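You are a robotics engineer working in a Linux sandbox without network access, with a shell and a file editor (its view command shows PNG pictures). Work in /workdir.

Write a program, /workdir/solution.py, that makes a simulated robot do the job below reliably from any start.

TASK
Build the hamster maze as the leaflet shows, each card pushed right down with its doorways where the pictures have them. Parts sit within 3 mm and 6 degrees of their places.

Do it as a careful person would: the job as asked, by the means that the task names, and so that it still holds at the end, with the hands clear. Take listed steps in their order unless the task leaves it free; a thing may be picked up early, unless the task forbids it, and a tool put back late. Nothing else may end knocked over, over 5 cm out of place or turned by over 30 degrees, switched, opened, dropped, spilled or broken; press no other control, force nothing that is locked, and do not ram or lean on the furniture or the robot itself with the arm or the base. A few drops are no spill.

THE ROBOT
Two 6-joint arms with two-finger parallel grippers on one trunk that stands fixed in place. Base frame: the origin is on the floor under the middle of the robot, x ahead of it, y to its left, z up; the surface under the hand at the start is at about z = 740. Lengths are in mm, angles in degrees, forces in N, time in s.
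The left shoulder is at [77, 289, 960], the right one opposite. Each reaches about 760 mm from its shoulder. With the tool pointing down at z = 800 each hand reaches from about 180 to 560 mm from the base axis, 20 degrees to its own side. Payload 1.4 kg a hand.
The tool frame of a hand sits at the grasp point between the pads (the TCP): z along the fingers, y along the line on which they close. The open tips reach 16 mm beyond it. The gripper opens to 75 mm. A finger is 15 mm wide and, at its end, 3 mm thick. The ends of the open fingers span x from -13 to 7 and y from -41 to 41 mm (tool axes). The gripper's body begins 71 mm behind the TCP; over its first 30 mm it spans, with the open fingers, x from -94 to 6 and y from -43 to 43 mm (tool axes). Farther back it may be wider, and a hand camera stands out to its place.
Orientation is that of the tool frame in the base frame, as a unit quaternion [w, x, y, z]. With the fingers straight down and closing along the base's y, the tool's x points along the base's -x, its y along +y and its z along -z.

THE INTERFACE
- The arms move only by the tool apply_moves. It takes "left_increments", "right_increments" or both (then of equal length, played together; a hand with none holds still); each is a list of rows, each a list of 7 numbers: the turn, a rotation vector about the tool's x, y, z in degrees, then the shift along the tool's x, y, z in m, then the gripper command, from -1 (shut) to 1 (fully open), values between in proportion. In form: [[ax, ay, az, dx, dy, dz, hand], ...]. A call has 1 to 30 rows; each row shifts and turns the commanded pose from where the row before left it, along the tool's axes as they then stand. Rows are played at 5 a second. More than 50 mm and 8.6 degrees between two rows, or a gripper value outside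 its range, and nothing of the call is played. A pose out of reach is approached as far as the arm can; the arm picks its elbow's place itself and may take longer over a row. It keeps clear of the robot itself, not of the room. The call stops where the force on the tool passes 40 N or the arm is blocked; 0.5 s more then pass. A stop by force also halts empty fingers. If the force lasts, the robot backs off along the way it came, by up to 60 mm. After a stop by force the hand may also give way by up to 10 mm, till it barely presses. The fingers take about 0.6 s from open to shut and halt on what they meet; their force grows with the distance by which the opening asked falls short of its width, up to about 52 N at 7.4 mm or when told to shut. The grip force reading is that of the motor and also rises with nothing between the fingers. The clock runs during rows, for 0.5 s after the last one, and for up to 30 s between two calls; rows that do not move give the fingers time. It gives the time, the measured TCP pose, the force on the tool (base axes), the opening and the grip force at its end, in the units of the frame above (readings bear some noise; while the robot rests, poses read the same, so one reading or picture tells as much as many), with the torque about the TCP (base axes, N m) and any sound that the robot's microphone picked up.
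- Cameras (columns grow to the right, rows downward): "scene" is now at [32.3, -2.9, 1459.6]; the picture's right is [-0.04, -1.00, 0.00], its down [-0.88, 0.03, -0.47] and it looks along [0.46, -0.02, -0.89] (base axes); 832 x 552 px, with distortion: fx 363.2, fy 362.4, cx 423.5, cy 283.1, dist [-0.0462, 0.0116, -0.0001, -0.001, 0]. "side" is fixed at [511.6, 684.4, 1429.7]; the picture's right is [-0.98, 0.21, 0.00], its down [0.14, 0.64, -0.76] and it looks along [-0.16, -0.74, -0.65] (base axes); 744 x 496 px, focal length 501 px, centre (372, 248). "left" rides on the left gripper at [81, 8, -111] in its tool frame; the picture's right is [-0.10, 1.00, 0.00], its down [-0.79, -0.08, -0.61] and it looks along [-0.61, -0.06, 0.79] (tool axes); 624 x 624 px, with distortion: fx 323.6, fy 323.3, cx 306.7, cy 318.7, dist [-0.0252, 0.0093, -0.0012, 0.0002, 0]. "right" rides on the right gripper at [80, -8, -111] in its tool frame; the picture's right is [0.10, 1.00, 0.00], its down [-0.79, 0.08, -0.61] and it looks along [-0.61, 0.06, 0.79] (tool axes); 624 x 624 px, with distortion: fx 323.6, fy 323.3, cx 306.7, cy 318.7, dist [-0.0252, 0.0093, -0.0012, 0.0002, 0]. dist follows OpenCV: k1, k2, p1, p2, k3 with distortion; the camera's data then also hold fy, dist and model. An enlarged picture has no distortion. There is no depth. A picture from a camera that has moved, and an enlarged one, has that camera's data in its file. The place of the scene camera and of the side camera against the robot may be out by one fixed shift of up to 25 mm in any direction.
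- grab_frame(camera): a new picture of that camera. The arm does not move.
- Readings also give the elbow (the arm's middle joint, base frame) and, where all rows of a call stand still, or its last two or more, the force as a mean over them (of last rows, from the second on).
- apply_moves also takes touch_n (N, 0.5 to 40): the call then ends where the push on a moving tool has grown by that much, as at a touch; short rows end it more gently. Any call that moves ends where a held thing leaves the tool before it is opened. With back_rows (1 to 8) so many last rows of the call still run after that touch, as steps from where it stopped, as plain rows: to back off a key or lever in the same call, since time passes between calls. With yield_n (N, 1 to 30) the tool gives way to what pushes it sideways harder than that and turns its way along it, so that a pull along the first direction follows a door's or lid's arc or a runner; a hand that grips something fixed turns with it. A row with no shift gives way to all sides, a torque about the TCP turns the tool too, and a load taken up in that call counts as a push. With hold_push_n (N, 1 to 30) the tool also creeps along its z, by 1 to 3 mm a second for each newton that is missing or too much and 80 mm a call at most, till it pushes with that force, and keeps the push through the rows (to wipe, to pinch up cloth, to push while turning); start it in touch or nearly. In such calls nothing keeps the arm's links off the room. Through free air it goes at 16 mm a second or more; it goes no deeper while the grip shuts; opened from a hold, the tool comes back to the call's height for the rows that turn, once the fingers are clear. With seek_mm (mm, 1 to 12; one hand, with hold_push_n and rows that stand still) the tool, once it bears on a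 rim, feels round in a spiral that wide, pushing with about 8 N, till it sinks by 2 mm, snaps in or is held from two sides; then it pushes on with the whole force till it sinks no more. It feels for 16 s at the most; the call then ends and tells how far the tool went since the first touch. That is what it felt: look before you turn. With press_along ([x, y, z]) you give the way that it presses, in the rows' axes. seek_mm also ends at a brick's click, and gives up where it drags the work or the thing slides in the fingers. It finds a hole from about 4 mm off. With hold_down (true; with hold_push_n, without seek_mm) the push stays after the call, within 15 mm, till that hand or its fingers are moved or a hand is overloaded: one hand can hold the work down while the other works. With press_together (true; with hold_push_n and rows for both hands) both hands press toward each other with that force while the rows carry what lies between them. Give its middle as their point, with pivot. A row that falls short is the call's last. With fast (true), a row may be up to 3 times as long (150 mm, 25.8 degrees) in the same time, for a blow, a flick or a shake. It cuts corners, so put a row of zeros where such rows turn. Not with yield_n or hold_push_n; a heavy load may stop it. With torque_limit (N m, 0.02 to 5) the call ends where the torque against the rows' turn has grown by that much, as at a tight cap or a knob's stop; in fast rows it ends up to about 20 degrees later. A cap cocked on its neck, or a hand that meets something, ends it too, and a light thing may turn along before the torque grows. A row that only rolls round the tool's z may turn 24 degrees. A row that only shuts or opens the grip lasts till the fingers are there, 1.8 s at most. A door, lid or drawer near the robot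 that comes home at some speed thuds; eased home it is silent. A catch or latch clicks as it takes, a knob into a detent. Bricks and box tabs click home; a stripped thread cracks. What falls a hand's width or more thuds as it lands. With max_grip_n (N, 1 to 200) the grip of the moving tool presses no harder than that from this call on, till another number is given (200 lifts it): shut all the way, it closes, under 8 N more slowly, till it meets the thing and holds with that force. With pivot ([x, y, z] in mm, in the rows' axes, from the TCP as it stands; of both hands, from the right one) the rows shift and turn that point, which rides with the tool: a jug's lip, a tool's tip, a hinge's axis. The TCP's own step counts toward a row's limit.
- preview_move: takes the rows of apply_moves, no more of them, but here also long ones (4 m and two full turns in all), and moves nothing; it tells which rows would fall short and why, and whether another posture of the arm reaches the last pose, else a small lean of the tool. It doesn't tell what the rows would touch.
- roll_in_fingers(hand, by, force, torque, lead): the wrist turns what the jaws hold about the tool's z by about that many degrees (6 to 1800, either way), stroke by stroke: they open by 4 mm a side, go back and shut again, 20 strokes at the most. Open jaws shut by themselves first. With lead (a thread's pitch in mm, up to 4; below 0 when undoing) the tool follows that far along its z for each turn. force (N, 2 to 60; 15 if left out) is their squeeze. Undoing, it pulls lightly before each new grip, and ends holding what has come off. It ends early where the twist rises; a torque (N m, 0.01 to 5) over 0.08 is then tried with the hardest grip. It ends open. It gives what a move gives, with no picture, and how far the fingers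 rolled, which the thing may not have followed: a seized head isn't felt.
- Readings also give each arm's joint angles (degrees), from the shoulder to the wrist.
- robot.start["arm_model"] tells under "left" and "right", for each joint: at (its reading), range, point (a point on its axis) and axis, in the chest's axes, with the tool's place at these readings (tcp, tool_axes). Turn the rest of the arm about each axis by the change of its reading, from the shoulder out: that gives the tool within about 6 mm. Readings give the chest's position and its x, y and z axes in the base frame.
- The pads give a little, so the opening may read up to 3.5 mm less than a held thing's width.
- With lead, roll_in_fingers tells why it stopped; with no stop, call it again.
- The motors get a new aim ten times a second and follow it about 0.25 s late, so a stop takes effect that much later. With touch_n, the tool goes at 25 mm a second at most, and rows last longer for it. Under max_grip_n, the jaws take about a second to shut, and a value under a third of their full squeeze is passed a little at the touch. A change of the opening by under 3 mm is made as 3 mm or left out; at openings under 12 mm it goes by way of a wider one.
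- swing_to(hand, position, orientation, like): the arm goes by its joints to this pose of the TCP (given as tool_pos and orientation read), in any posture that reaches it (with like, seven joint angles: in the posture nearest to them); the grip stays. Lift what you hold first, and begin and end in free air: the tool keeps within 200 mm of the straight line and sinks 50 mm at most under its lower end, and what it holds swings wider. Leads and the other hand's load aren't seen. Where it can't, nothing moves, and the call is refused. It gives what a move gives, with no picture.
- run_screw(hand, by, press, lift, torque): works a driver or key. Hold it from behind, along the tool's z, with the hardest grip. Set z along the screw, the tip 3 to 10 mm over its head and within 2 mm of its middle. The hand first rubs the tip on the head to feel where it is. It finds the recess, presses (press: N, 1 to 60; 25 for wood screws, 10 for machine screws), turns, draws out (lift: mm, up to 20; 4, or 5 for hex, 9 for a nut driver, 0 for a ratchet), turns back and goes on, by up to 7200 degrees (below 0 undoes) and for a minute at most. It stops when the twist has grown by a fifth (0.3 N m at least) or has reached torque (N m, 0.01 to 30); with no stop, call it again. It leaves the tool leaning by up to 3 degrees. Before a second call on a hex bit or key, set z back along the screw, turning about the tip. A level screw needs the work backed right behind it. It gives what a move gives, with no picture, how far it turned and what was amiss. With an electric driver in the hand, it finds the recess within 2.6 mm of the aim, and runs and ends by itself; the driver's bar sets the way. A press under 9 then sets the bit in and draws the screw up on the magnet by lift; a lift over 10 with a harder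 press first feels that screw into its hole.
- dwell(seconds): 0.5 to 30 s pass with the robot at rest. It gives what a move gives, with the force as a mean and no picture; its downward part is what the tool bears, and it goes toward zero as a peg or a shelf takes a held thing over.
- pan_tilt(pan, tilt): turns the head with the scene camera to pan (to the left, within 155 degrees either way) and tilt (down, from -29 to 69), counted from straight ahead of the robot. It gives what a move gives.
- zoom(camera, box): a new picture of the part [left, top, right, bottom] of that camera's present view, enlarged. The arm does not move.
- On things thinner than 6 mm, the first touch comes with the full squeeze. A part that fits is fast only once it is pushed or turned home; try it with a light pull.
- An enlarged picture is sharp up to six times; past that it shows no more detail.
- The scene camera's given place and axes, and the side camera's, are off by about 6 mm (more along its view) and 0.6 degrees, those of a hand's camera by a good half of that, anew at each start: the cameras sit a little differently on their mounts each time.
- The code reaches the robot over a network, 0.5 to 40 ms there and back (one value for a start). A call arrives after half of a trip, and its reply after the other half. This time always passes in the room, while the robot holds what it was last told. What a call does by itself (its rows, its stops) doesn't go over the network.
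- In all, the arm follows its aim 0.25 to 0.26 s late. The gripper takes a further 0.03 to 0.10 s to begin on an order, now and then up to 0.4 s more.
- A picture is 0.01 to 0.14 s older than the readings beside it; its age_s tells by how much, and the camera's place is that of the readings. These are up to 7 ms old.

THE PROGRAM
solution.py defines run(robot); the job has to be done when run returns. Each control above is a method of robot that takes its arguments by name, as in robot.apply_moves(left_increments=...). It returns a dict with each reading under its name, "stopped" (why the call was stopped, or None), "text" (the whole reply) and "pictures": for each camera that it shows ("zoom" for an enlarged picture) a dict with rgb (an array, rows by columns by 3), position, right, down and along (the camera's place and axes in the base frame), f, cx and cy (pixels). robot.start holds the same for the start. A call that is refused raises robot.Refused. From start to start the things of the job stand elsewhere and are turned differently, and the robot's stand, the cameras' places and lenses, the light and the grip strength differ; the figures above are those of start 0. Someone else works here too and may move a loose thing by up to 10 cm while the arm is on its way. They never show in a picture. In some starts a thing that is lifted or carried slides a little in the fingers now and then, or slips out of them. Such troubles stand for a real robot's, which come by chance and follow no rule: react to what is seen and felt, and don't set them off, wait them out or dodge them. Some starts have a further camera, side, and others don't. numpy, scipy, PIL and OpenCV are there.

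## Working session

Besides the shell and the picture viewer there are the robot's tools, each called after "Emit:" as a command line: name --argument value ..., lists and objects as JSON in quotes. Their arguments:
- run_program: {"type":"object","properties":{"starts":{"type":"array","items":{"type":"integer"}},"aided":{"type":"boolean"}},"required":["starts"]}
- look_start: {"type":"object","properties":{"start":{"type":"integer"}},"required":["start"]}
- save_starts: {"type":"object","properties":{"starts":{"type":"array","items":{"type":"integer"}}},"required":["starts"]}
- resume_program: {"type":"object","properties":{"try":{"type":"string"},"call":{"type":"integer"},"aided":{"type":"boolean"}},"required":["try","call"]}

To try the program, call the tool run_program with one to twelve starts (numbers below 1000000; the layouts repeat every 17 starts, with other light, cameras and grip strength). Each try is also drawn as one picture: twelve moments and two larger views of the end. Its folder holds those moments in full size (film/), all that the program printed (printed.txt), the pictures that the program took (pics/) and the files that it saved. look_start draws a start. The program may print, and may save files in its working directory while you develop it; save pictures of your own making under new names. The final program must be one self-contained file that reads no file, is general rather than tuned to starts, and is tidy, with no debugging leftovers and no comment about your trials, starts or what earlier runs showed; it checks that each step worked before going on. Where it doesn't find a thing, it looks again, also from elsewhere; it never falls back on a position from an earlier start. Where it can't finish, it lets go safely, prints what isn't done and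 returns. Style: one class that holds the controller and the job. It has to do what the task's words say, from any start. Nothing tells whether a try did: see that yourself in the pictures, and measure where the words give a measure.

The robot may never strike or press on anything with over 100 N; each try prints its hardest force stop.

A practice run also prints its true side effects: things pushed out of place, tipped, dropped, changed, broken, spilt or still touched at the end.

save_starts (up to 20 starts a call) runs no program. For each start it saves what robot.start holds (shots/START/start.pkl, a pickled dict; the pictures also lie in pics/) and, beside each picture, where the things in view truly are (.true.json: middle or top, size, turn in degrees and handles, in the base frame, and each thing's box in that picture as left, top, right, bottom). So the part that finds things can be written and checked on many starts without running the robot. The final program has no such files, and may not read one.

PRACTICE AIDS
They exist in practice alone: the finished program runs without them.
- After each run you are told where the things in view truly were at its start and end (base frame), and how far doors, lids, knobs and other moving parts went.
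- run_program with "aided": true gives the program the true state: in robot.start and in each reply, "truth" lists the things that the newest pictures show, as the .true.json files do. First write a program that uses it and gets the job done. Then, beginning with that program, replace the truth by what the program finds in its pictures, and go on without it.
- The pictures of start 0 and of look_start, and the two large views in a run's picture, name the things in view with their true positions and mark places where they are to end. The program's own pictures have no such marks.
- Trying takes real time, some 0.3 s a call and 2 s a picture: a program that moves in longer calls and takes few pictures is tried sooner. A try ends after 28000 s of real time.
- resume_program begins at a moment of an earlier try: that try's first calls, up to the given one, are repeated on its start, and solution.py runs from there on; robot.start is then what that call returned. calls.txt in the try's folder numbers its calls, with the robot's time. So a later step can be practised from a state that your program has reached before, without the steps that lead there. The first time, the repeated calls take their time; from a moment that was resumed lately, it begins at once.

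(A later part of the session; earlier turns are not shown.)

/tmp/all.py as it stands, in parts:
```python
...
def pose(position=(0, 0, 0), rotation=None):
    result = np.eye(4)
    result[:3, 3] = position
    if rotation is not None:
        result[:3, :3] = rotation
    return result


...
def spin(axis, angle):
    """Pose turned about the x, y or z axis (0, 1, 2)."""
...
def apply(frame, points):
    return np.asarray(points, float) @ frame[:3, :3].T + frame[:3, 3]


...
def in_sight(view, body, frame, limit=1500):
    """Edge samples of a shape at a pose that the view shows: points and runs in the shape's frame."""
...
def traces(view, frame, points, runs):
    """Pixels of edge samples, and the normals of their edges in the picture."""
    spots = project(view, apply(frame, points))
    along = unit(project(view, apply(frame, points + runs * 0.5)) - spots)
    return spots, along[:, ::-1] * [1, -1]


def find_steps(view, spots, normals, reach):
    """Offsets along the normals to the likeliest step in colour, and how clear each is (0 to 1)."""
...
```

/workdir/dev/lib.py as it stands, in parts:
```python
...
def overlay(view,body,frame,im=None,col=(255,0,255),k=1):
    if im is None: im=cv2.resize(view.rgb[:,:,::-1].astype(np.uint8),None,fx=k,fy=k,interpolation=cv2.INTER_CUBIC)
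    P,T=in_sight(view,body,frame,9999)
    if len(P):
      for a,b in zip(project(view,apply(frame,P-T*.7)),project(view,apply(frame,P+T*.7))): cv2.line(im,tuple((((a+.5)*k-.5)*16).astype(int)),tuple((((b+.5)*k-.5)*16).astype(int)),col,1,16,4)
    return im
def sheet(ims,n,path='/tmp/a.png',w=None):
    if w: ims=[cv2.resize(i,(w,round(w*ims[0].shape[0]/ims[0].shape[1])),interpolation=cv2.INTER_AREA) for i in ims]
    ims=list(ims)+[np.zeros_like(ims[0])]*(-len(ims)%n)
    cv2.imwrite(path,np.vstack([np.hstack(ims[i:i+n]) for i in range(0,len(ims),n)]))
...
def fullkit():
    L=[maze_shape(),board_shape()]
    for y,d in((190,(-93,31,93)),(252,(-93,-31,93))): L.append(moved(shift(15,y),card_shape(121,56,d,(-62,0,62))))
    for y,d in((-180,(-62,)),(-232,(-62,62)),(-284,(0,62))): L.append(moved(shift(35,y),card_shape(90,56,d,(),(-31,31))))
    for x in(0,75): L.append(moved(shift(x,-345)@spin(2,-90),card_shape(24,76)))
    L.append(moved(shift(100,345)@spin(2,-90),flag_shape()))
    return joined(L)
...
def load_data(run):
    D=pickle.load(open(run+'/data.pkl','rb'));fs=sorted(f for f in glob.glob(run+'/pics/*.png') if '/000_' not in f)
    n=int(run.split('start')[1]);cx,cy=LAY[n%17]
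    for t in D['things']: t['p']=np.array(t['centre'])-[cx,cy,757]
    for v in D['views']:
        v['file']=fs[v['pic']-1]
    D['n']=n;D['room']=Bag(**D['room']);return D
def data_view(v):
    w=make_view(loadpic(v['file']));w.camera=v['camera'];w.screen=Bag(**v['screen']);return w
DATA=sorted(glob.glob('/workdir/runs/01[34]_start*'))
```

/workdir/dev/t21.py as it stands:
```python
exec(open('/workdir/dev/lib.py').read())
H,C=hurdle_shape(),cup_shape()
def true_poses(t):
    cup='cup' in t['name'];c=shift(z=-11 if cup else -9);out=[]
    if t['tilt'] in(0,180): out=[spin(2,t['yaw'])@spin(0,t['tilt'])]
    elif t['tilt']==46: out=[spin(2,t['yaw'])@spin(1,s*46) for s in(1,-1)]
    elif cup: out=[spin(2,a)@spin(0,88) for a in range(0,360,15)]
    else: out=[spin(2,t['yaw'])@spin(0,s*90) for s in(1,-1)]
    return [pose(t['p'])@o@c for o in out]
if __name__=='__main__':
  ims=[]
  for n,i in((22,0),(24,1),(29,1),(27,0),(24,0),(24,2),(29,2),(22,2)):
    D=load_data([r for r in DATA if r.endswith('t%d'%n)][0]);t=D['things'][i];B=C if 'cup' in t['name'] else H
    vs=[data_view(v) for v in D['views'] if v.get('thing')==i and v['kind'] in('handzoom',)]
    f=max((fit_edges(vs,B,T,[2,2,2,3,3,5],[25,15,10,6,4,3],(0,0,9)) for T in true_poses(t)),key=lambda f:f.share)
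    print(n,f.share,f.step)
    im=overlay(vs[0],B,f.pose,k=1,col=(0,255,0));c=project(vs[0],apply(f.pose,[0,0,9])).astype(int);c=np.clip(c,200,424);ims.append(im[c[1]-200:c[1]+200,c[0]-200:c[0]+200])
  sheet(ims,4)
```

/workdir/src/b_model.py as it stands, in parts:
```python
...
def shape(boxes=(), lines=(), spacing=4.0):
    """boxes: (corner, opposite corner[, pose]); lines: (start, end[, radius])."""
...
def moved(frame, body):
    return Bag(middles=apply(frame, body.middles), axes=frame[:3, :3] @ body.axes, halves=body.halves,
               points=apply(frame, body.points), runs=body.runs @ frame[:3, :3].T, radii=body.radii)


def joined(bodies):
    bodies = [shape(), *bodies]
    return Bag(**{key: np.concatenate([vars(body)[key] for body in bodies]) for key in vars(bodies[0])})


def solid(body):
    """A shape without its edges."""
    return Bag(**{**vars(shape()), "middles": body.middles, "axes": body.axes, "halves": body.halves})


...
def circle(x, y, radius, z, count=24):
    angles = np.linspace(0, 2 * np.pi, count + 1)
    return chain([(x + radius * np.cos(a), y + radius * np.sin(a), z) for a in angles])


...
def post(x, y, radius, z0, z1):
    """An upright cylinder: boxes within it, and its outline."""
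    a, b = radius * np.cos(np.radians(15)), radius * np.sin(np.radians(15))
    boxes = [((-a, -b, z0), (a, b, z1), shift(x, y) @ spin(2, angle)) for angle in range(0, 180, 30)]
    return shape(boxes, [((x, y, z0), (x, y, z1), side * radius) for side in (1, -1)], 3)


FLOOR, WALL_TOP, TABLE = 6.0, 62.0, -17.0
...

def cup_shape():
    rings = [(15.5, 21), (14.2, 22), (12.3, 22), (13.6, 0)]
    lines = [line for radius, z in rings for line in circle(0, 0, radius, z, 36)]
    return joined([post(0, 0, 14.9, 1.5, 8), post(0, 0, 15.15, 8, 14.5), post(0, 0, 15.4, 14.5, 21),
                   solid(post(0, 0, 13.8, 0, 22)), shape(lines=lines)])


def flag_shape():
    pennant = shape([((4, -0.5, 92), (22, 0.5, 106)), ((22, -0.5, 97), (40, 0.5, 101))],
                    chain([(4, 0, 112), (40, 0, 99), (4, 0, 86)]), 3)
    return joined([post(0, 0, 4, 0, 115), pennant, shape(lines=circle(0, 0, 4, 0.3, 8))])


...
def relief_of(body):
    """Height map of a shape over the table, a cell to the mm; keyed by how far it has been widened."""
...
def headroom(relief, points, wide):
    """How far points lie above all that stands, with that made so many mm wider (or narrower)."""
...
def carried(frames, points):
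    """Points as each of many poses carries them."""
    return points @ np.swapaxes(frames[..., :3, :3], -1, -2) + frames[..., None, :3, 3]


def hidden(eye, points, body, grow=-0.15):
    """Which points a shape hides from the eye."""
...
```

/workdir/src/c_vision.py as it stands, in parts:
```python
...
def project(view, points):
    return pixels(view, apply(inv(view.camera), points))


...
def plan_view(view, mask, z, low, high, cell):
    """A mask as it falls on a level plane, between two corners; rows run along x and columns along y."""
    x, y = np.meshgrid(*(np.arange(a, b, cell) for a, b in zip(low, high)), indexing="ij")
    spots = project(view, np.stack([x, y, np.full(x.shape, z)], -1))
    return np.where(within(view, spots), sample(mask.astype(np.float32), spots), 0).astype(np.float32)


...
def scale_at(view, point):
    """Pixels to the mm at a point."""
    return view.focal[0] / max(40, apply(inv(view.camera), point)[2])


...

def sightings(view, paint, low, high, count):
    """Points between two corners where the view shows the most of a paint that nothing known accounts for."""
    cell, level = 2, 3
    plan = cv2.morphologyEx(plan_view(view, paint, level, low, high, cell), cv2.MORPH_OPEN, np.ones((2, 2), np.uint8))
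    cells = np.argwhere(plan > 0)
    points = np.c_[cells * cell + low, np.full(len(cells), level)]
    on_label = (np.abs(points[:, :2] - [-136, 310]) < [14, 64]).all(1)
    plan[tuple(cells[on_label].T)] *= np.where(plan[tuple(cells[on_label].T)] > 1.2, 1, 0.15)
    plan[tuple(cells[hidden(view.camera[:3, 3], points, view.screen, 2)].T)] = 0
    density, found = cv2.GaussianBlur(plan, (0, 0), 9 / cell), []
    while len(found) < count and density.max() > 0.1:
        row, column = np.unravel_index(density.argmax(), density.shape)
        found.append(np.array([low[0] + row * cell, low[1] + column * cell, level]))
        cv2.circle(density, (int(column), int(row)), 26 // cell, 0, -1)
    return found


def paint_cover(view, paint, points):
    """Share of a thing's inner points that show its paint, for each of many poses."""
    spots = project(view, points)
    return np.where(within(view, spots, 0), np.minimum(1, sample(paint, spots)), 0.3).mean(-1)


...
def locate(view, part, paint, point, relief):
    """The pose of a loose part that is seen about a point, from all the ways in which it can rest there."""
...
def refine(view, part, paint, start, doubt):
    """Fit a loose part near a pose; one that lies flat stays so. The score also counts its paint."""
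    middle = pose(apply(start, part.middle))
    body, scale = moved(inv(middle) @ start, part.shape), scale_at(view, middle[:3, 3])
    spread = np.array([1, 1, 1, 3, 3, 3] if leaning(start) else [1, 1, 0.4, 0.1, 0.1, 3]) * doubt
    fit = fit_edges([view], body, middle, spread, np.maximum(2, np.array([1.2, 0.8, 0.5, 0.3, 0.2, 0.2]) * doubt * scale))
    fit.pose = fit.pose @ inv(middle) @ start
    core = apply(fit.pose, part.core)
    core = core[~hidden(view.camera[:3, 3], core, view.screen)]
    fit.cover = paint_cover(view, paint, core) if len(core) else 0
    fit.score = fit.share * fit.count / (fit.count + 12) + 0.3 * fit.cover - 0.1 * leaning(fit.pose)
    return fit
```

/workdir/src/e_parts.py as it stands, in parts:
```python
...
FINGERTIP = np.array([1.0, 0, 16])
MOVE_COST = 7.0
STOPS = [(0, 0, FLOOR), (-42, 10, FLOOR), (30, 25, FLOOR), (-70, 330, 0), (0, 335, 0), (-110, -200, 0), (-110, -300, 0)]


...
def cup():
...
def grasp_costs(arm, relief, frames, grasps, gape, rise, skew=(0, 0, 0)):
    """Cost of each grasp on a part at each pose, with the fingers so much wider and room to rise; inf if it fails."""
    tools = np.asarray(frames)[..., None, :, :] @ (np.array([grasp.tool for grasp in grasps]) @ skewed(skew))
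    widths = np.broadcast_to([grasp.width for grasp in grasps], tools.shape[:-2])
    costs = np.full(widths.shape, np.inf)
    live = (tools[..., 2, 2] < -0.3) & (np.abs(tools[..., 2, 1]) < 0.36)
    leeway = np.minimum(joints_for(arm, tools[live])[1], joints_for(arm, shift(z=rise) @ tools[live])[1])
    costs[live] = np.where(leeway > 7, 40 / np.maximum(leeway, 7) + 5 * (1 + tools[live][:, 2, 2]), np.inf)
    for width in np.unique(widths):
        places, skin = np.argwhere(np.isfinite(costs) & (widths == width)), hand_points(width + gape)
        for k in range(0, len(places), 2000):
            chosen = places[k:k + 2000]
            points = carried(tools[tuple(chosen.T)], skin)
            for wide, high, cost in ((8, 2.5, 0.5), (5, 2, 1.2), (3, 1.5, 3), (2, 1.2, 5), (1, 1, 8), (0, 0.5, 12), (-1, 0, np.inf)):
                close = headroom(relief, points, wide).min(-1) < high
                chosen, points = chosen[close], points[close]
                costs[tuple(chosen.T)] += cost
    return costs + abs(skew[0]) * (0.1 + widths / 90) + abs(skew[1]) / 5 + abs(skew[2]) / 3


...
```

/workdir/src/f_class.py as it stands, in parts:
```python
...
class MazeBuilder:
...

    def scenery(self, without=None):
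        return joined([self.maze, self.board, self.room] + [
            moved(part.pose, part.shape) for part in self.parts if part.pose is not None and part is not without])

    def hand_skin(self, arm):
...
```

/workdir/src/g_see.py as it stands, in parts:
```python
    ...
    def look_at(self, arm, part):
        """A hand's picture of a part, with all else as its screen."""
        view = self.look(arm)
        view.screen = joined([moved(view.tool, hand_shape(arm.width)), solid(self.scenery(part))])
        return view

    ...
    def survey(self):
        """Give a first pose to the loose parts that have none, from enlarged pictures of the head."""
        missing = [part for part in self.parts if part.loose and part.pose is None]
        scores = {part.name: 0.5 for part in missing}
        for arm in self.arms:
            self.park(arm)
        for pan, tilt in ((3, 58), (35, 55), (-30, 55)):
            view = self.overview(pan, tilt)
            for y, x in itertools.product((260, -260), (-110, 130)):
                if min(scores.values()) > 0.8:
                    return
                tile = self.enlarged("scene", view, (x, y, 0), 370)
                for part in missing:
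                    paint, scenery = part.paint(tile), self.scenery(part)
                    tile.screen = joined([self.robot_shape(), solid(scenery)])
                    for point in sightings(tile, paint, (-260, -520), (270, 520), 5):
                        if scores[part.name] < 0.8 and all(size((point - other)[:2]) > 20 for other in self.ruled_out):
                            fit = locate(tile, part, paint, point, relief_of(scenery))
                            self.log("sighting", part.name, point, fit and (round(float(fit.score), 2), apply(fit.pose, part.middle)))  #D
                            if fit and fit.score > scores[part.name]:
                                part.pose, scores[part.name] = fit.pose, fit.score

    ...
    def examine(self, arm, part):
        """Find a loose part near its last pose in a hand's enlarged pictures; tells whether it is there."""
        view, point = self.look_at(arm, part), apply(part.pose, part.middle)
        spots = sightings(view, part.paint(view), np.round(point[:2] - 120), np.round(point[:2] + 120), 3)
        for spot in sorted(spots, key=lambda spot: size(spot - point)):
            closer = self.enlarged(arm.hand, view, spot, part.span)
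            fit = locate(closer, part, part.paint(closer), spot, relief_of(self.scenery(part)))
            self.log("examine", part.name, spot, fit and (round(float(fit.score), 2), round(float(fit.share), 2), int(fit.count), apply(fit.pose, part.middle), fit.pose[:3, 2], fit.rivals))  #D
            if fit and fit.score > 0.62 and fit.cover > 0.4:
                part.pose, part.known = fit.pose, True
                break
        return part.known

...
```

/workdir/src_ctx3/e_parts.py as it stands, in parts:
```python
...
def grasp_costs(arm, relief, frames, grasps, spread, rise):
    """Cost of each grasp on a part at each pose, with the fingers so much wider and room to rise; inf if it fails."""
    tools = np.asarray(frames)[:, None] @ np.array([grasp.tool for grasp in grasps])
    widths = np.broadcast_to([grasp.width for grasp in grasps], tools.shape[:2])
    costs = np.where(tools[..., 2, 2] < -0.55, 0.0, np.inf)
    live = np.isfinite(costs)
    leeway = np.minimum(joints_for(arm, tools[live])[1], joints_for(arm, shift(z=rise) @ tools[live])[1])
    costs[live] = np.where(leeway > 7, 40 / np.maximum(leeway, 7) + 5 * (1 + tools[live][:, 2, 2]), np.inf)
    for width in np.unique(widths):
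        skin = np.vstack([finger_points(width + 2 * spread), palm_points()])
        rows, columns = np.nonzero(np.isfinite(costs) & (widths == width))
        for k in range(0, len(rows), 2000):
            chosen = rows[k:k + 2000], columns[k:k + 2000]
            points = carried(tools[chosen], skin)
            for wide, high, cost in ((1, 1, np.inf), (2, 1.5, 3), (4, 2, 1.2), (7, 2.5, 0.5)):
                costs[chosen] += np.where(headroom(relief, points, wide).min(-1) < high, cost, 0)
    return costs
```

View /tmp/a.png

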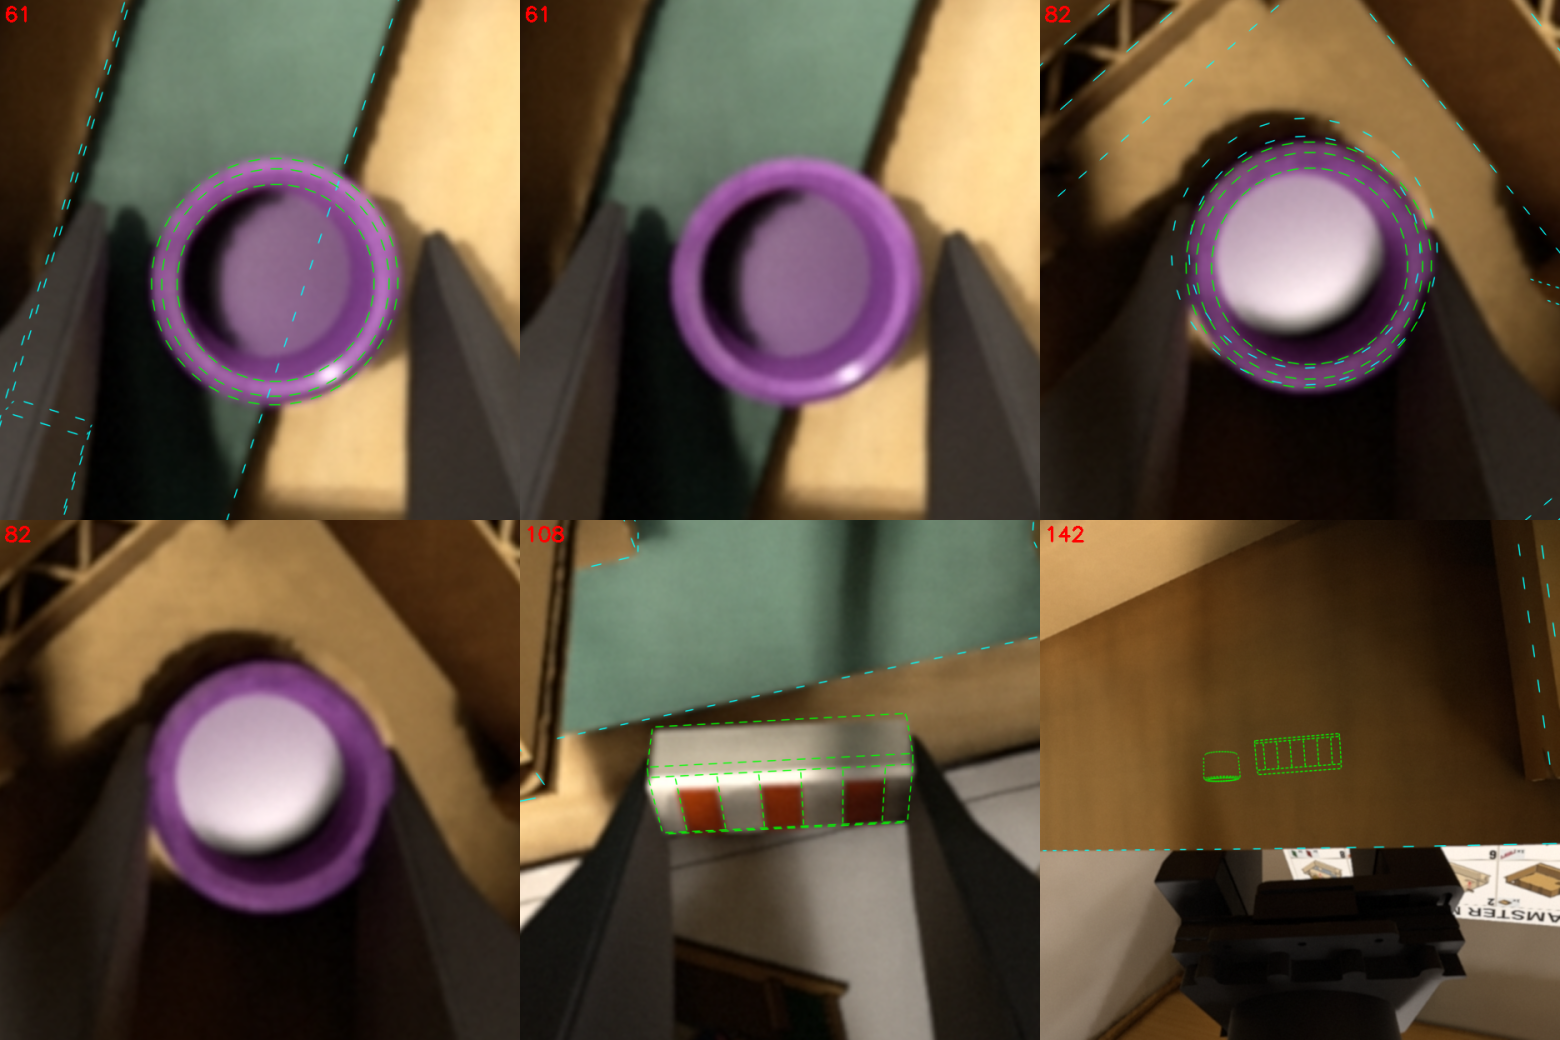

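```bash
cd /workdir; python3 - <<'E'
s=open('src/b_model.py').read()
a=s.index("def cup_shape");b=s.index("def flag_shape")
s=s[:a]+'''def cup_shape(IN=12.0,FL=2.5):
    lines = [line for radius, z in ((15.5, 21), (IN, 21.7), (IN-0.2, FL), (13.6, 0)) for line in circle(0, 0, radius, z, 36)]
    wall = []
    for radius, low, high in ((14.9, 1.5, 8), (15.15, 8, 14.5), (15.4, 14.5, 21)):
        wall += [((IN+0.2, -0.259 * radius, low), (0.966 * radius, 0.259 * radius, high), spin(2, a)) for a in range(0, 360, 30)]
        lines += [((0, 0, low), (0, 0, high), side * radius) for side in (1, -1)]
    return joined([shape(wall, lines, 3), solid(post(0, 0, 13.8, 0, FL-0.3))])


'''+s[b:]
open('src/b_model.py','w').write(s)
s=open('src/c_vision.py').read()
a=s.index("def sightings");b=s.index("def paint_cover")
s=s[:a]+'''def sightings(view, paint, painted, low, high, count):
    """Points between two corners where the view shows the most of a paint that no known painted thing accounts for."""
    cell, level, eye = 2, 9, view.camera[:3, 3]
    plan = cv2.morphologyEx(plan_view(view, paint, level, low, high, cell), cv2.MORPH_OPEN, np.ones((2, 2), np.uint8))
    cells = np.argwhere(plan > 0)
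    points = np.c_[cells * cell + low, np.full(len(cells), level)]
    on_board, on_table = (eye + (points - eye) * (z - eye[2]) / (level - eye[2]) for z in (0, TABLE))
    on_label = (np.abs(on_board[:, :2] - [-136, 310]) < [13, 64]).all(1)
    plan[tuple(cells[on_label].T)] *= np.where(plan[tuple(cells[on_label].T)] > 1.2, 1, 0.15)
    plan[tuple(cells[hidden(eye, points, view.screen, 2) | hidden(eye, on_table, painted, 3)].T)] = 0
    density, found = cv2.GaussianBlur(plan, (0, 0), 9 / cell), []
    while len(found) < count and density.max() > 0.1:
        row, column = np.unravel_index(density.argmax(), density.shape)
        found.append(np.array([low[0] + row * cell, low[1] + column * cell, level]))
        cv2.circle(density, (int(column), int(row)), 26 // cell, 0, -1)
    return found


'''+s[b:]
s=s.replace("[1, 1, 0.4, 0.1, 0.1, 3]","[1, 1, 0.02, 0.05, 0.05, 3]")
open('src/c_vision.py','w').write(s)
s=open('src/f_class.py').read()
s=s.replace('''    def scenery(self, without=None):
        return joined([self.maze, self.board, self.room] + [
            moved(part.pose, part.shape) for part in self.parts if part.pose is not None and part is not without])
''','''    def things(self, without=None):
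        """All that stands on and about the board, other than the maze."""
        return joined([self.room] + [moved(part.pose, part.shape) for part in self.parts
                                     if part.pose is not None and part is not without])

    def scenery(self, without=None):
        return solid(joined([self.maze, self.board, self.things(without)]))
''')
open('src/f_class.py','w').write(s)
s=open('src/g_see.py').read()
s=s.replace("solid(self.scenery(part))","self.scenery(part)").replace("solid(scenery)","scenery")
s=s.replace("sightings(tile, paint, (-260","sightings(tile, paint, self.things(part), (-260").replace("sightings(view, part.paint(view), np","sightings(view, part.paint(view), self.things(part), np")
open('src/g_see.py','w').write(s)
s=open('src/e_parts.py').read()
s=s.replace('''    for width in np.unique(widths):
        places''','''    live = np.isfinite(costs)
    costs[live] += 2.5 * (headroom(relief, carried(tools[live], SIGHT_LINE), 1).min(-1) < 0)
    for width in np.unique(widths):
        places''').replace("MOVE_COST = 7.0\n","MOVE_COST = 7.0\nSIGHT_LINE = np.linspace((4, 0, 0), (81, 0, -111), 40)\n")
open('src/e_parts.py','w').write(s)
E
cat > dev/t32.py <<'E'
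import sys;A=sys.argv[1:];sys.argv=sys.argv[:1]
__name__='x';exec(open('/workdir/dev/t21.py').read())
KIT=fullkit();V=[]
def shrink(w,k):
    if k>=1: return w
    n=round(w.rgb.shape[0]*k);k=n/w.rgb.shape[0];w.rgb=cv2.resize(w.rgb,(n,n),interpolation=cv2.INTER_AREA);w.smooth=cv2.GaussianBlur(w.rgb,(0,0),.8);w.focal=w.focal*k;w.centre=(w.centre+.5)*k-.5;return w
P=cup()
for run in DATA:
    D=load_data(run);scen=joined([KIT,D['room']]);rel=relief_of(scen)
    for v in D['views']:
        if v['kind']=='handzoom' and 'cup' in D['things'][v['thing']]['name']:
            t=D['things'][v['thing']];w=data_view(v);w.screen=joined([w.screen,solid(scen)]);w=shrink(w,3.3/scale_at(w,t['p']))
            f=locate(w,P,P.paint(w),t['p'],rel);V.append((w,f));print(D['n'],t['tilt'],'sc %.2f sh %.2f n %d'%(f.score,f.share,f.count),apply(f.pose,P.middle)-t['p'],f.pose[:3,2],f.rivals)
for IN in(11.6,12,12.4):
  for FL in(1.5,2.5,3.5,5):
    P.shape=cup_shape(IN,FL);print(IN,FL,np.mean([refine(w,P,P.paint(w),f.pose,1).share for w,f in V]))
P=cup();ims=[]
for w,f in V:
    k=2;im=overlay(w,P.shape,f.pose,k=k,col=(0,255,0));c=(project(w,apply(f.pose,P.middle))*k).astype(int);im=np.pad(im,((150,150),(150,150),(0,0)));ims.append(im[c[1]:c[1]+300,c[0]:c[0]+300])
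sheet(ims,4)
E
python3 dev/t32.py
```

```text
20 0 sc 0.65 sh 0.47 n 43 [0.18 1.48 0.  ] [-0. -0.  1.] [(0.63, 180), (0.63, 41)]
22 0 sc 0.71 sh 0.55 n 54 [0.   0.71 0.  ] [-0. -0.  1.] [(0.68, 180), (0.49, 88)]
23 88 sc 0.69 sh 0.48 n 47 [-2.11  0.33  0.14] [-1.   -0.    0.04] [(0.53, 88), (0.52, 88)]
24 88 sc 0.57 sh 0.39 n 39 [-0.75  0.2   0.14] [-0.06 -1.    0.03] [(0.56, 88), (0.41, 88)]
26 0 sc 0.71 sh 0.53 n 51 [0.45 0.39 0.  ] [-0. -0.  1.] [(0.65, 46), (0.63, 180)]
27 0 sc 0.63 sh 0.54 n 48 [0.39 0.39 0.  ] [-0. -0.  1.] [(0.46, 142), (0.46, 180)]
28 88 sc 0.61 sh 0.49 n 33 [0.37 0.82 0.14] [ 1.   -0.09  0.03] [(0.58, 88), (0.54, 180)]
29 88 sc 0.70 sh 0.57 n 38 [0.48 0.61 0.14] [0.03 1.   0.03] [(0.54, 141), (0.48, 88)]
33 0 sc 0.64 sh 0.65 n 63 [-0.19  0.74  0.  ] [-0. -0.  1.] [(0.5, 180), (0.4, 39)]
11.6 1.5 0.38666650571064387
11.6 2.5 0.3973962475787042
11.6 3.5 0.4220690099768662
11.6 5 0.42016679347512415
12 1.5 0.476886525291766
12 2.5 0.5197297083446647
12 3.5 0.5193205654585602
12 5 0.47785134727486156
12.4 1.5 0.602628142119525
12.4 2.5 0.6307030114794333
12.4 3.5 0.6232954944087274
12.4 5 0.583626264857819
```

View /tmp/a.png

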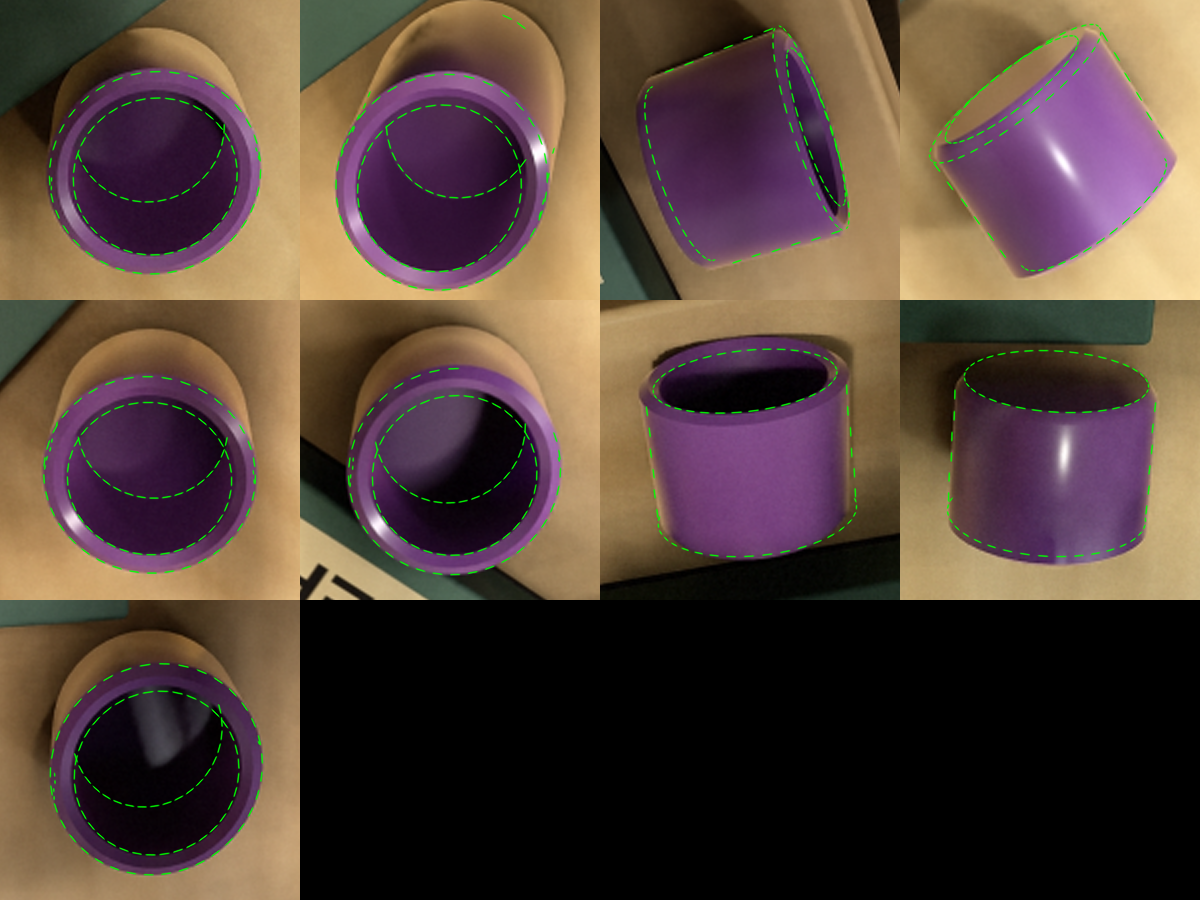

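```bash
cd /workdir; cat > dev/t33.py <<'E'
import sys;A=sys.argv[1:];sys.argv=sys.argv[:1]
__name__='x';exec(open('/workdir/dev/t21.py').read())
KIT=fullkit();V=[]
P=cup()
def mkcup(rings,IN=12.9,FL=1):
    lines = [line for radius, z in rings for line in circle(0, 0, radius, z, 36)]
    wall = []
    for radius, low, high in ((14.9, 1.5, 8), (15.15, 8, 14.5), (15.4, 14.5, 21)):
        wall += [((IN, -0.259 * radius, low), (0.966 * radius, 0.259 * radius, high), spin(2, a)) for a in range(0, 360, 30)]
        lines += [((0, 0, low), (0, 0, high), side * radius) for side in (1, -1)]
    return joined([shape(wall, lines, 3), solid(post(0, 0, 13.8, 0, FL))])
old=joined([post(0, 0, 14.9, 1.5, 8), post(0, 0, 15.15, 8, 14.5), post(0, 0, 15.4, 14.5, 21),solid(post(0, 0, 13.8, 0, 22)), shape(lines=[l for r,z in [(15.5, 21), (14.2, 22), (12.3, 22), (13.6, 0)] for l in circle(0,0,r,z,36)])])
P.shape=old
for run in DATA:
    D=load_data(run);scen=joined([KIT,D['room']]);rel=relief_of(scen)
    for v in D['views']:
        if v['kind']=='handzoom' and 'cup' in D['things'][v['thing']]['name']:
            t=D['things'][v['thing']];w=data_view(v);w.screen=joined([w.screen,solid(scen)]);w0=Bag(**vars(w))
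            k=3.3/scale_at(w,t['p']);n=round(w.rgb.shape[0]*k);k=n/w.rgb.shape[0];w.rgb=cv2.resize(w.rgb,(n,n),interpolation=cv2.INTER_AREA);w.smooth=cv2.GaussianBlur(w.rgb,(0,0),.8);w.focal=w.focal*k;w.centre=(w.centre+.5)*k-.5
            f=locate(w,P,P.paint(w),t['p'],rel);V.append((w,f,w0));print(D['n'],t['tilt'],'sc %.2f sh %.2f n %d'%(f.score,f.share,f.count),apply(f.pose,P.middle)-t['p'],f.pose[:3,2],f.rivals)
pickle.dump([(vars(w),f.pose) for w,f,_ in V],open('/tmp/cups.pkl','wb'))
B=mkcup([]);B=solid(B)
def ev(r,z):
    b=joined([B,shape(lines=circle(0,0,r,z,60))]);tot=0;n=0
    for w,f,w0 in V:
        p,u=in_sight(w0,b,f.pose)
        if len(p):
            o,c=find_steps(w0,*traces(w0,f.pose,p,u),3);tot+=(np.minimum(1,2*c)*np.exp(-(o/1.5)**2)).sum();n+=len(p)
    return tot/max(n,1),n
for rs,zs in((np.arange(11.6,16.1,.3),(20,21,22)),(np.arange(8,12.6,.5),(1.5,2.5,3.5,5,7)),(np.arange(13,15.6,.3),(0,.7,1.4,2.1))):
    print('    ',rs)
    for z in zs: print('%4.1f'%z,np.array([ev(r,z)[0] for r in rs]),ev(rs[-2],z)[1])
E
python3 dev/t33.py
```

```text
20 0 sc 0.94 sh 0.74 n 84 [0.18 1.08 0.  ] [-0. -0.  1.] [(0.7, 41), (0.63, 180)]
22 0 sc 0.79 sh 0.61 n 73 [-0.31  0.4   0.  ] [-0.  0.  1.] [(0.68, 180), (0.53, 88)]
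23 88 sc 0.81 sh 0.59 n 71 [-1.69  0.37  0.14] [-1.    0.03  0.03] [(0.56, 88), (0.55, 88)]
24 88 sc 0.66 sh 0.48 n 39 [-0.5   0.1   0.14] [0.06 1.   0.03] [(0.53, 88), (0.43, 88)]
26 0 sc 0.85 sh 0.66 n 77 [0.12 0.11 0.  ] [-0. -0.  1.] [(0.63, 45), (0.63, 180)]
27 0 sc 0.85 sh 0.76 n 79 [ 0.12  0.09 -0.  ] [-0.  0.  1.] [(0.49, 42), (0.46, 180)]
28 88 sc 0.65 sh 0.51 n 42 [0.42 1.23 0.14] [ 1.   -0.08  0.03] [(0.63, 88), (0.58, 88)]
29 88 sc 0.62 sh 0.47 n 38 [0.48 0.61 0.14] [0.03 1.   0.03] [(0.57, 141), (0.47, 88)]
33 0 sc 0.83 sh 0.82 n 92 [-0.15  0.51 -0.  ] [-0.  0.  1.] [(0.5, 180), (0.38, 139)]
     [11.6 11.9 12.2 12.5 12.8 13.1 13.4 13.7 14.  14.3 14.6 14.9 15.2 15.5 15.8 16.1]
20.0 [0.06 0.16 0.27 0.2  0.26 0.32 0.16 0.   0.   0.   0.   0.1  0.29 0.23 0.26 0.26] 422
21.0 [0.11 0.12 0.22 0.65 0.32 0.05 0.08 0.17 0.16 0.18 0.2  0.12 0.12 0.45 0.43 0.15] 448
22.0 [0.06 0.08 0.35 0.4  0.25 0.09 0.1  0.18 0.49 0.42 0.14 0.09 0.28 0.46 0.36 0.16] 448
     [ 8.   8.5  9.   9.5 10.  10.5 11.  11.5 12.  12.5]
 1.5 [0.06 0.05 0.06 0.05 0.06 0.05 0.05 0.05 0.12 0.2 ] 201
 2.5 [0.05 0.06 0.05 0.05 0.05 0.06 0.05 0.04 0.32 0.18] 169
 3.5 [0.05 0.06 0.06 0.06 0.06 0.05 0.05 0.1  0.38 0.05] 165
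 5.0 [0.07 0.07 0.06 0.06 0.05 0.06 0.17 0.33 0.04 0.05] 174
 7.0 [0.1  0.07 0.06 0.06 0.12 0.16 0.17 0.15 0.05 0.05] 168
     [13.  13.3 13.6 13.9 14.2 14.5 14.8 15.1 15.4]
 0.0 [0.33 0.47 0.49 0.4  0.26 0.36 0.36 0.23 0.15] 341
 0.7 [0.   0.09 0.09 0.06 0.12 0.14 0.44 0.26 0.2 ] 315
 1.4 [0.13 0.06 0.04 0.1  0.17 0.18 0.37 0.44 0.2 ] 276
 2.1 [0.06 0.03 0.   0.   0.   0.05 0.2  0.38 0.28] 272
```

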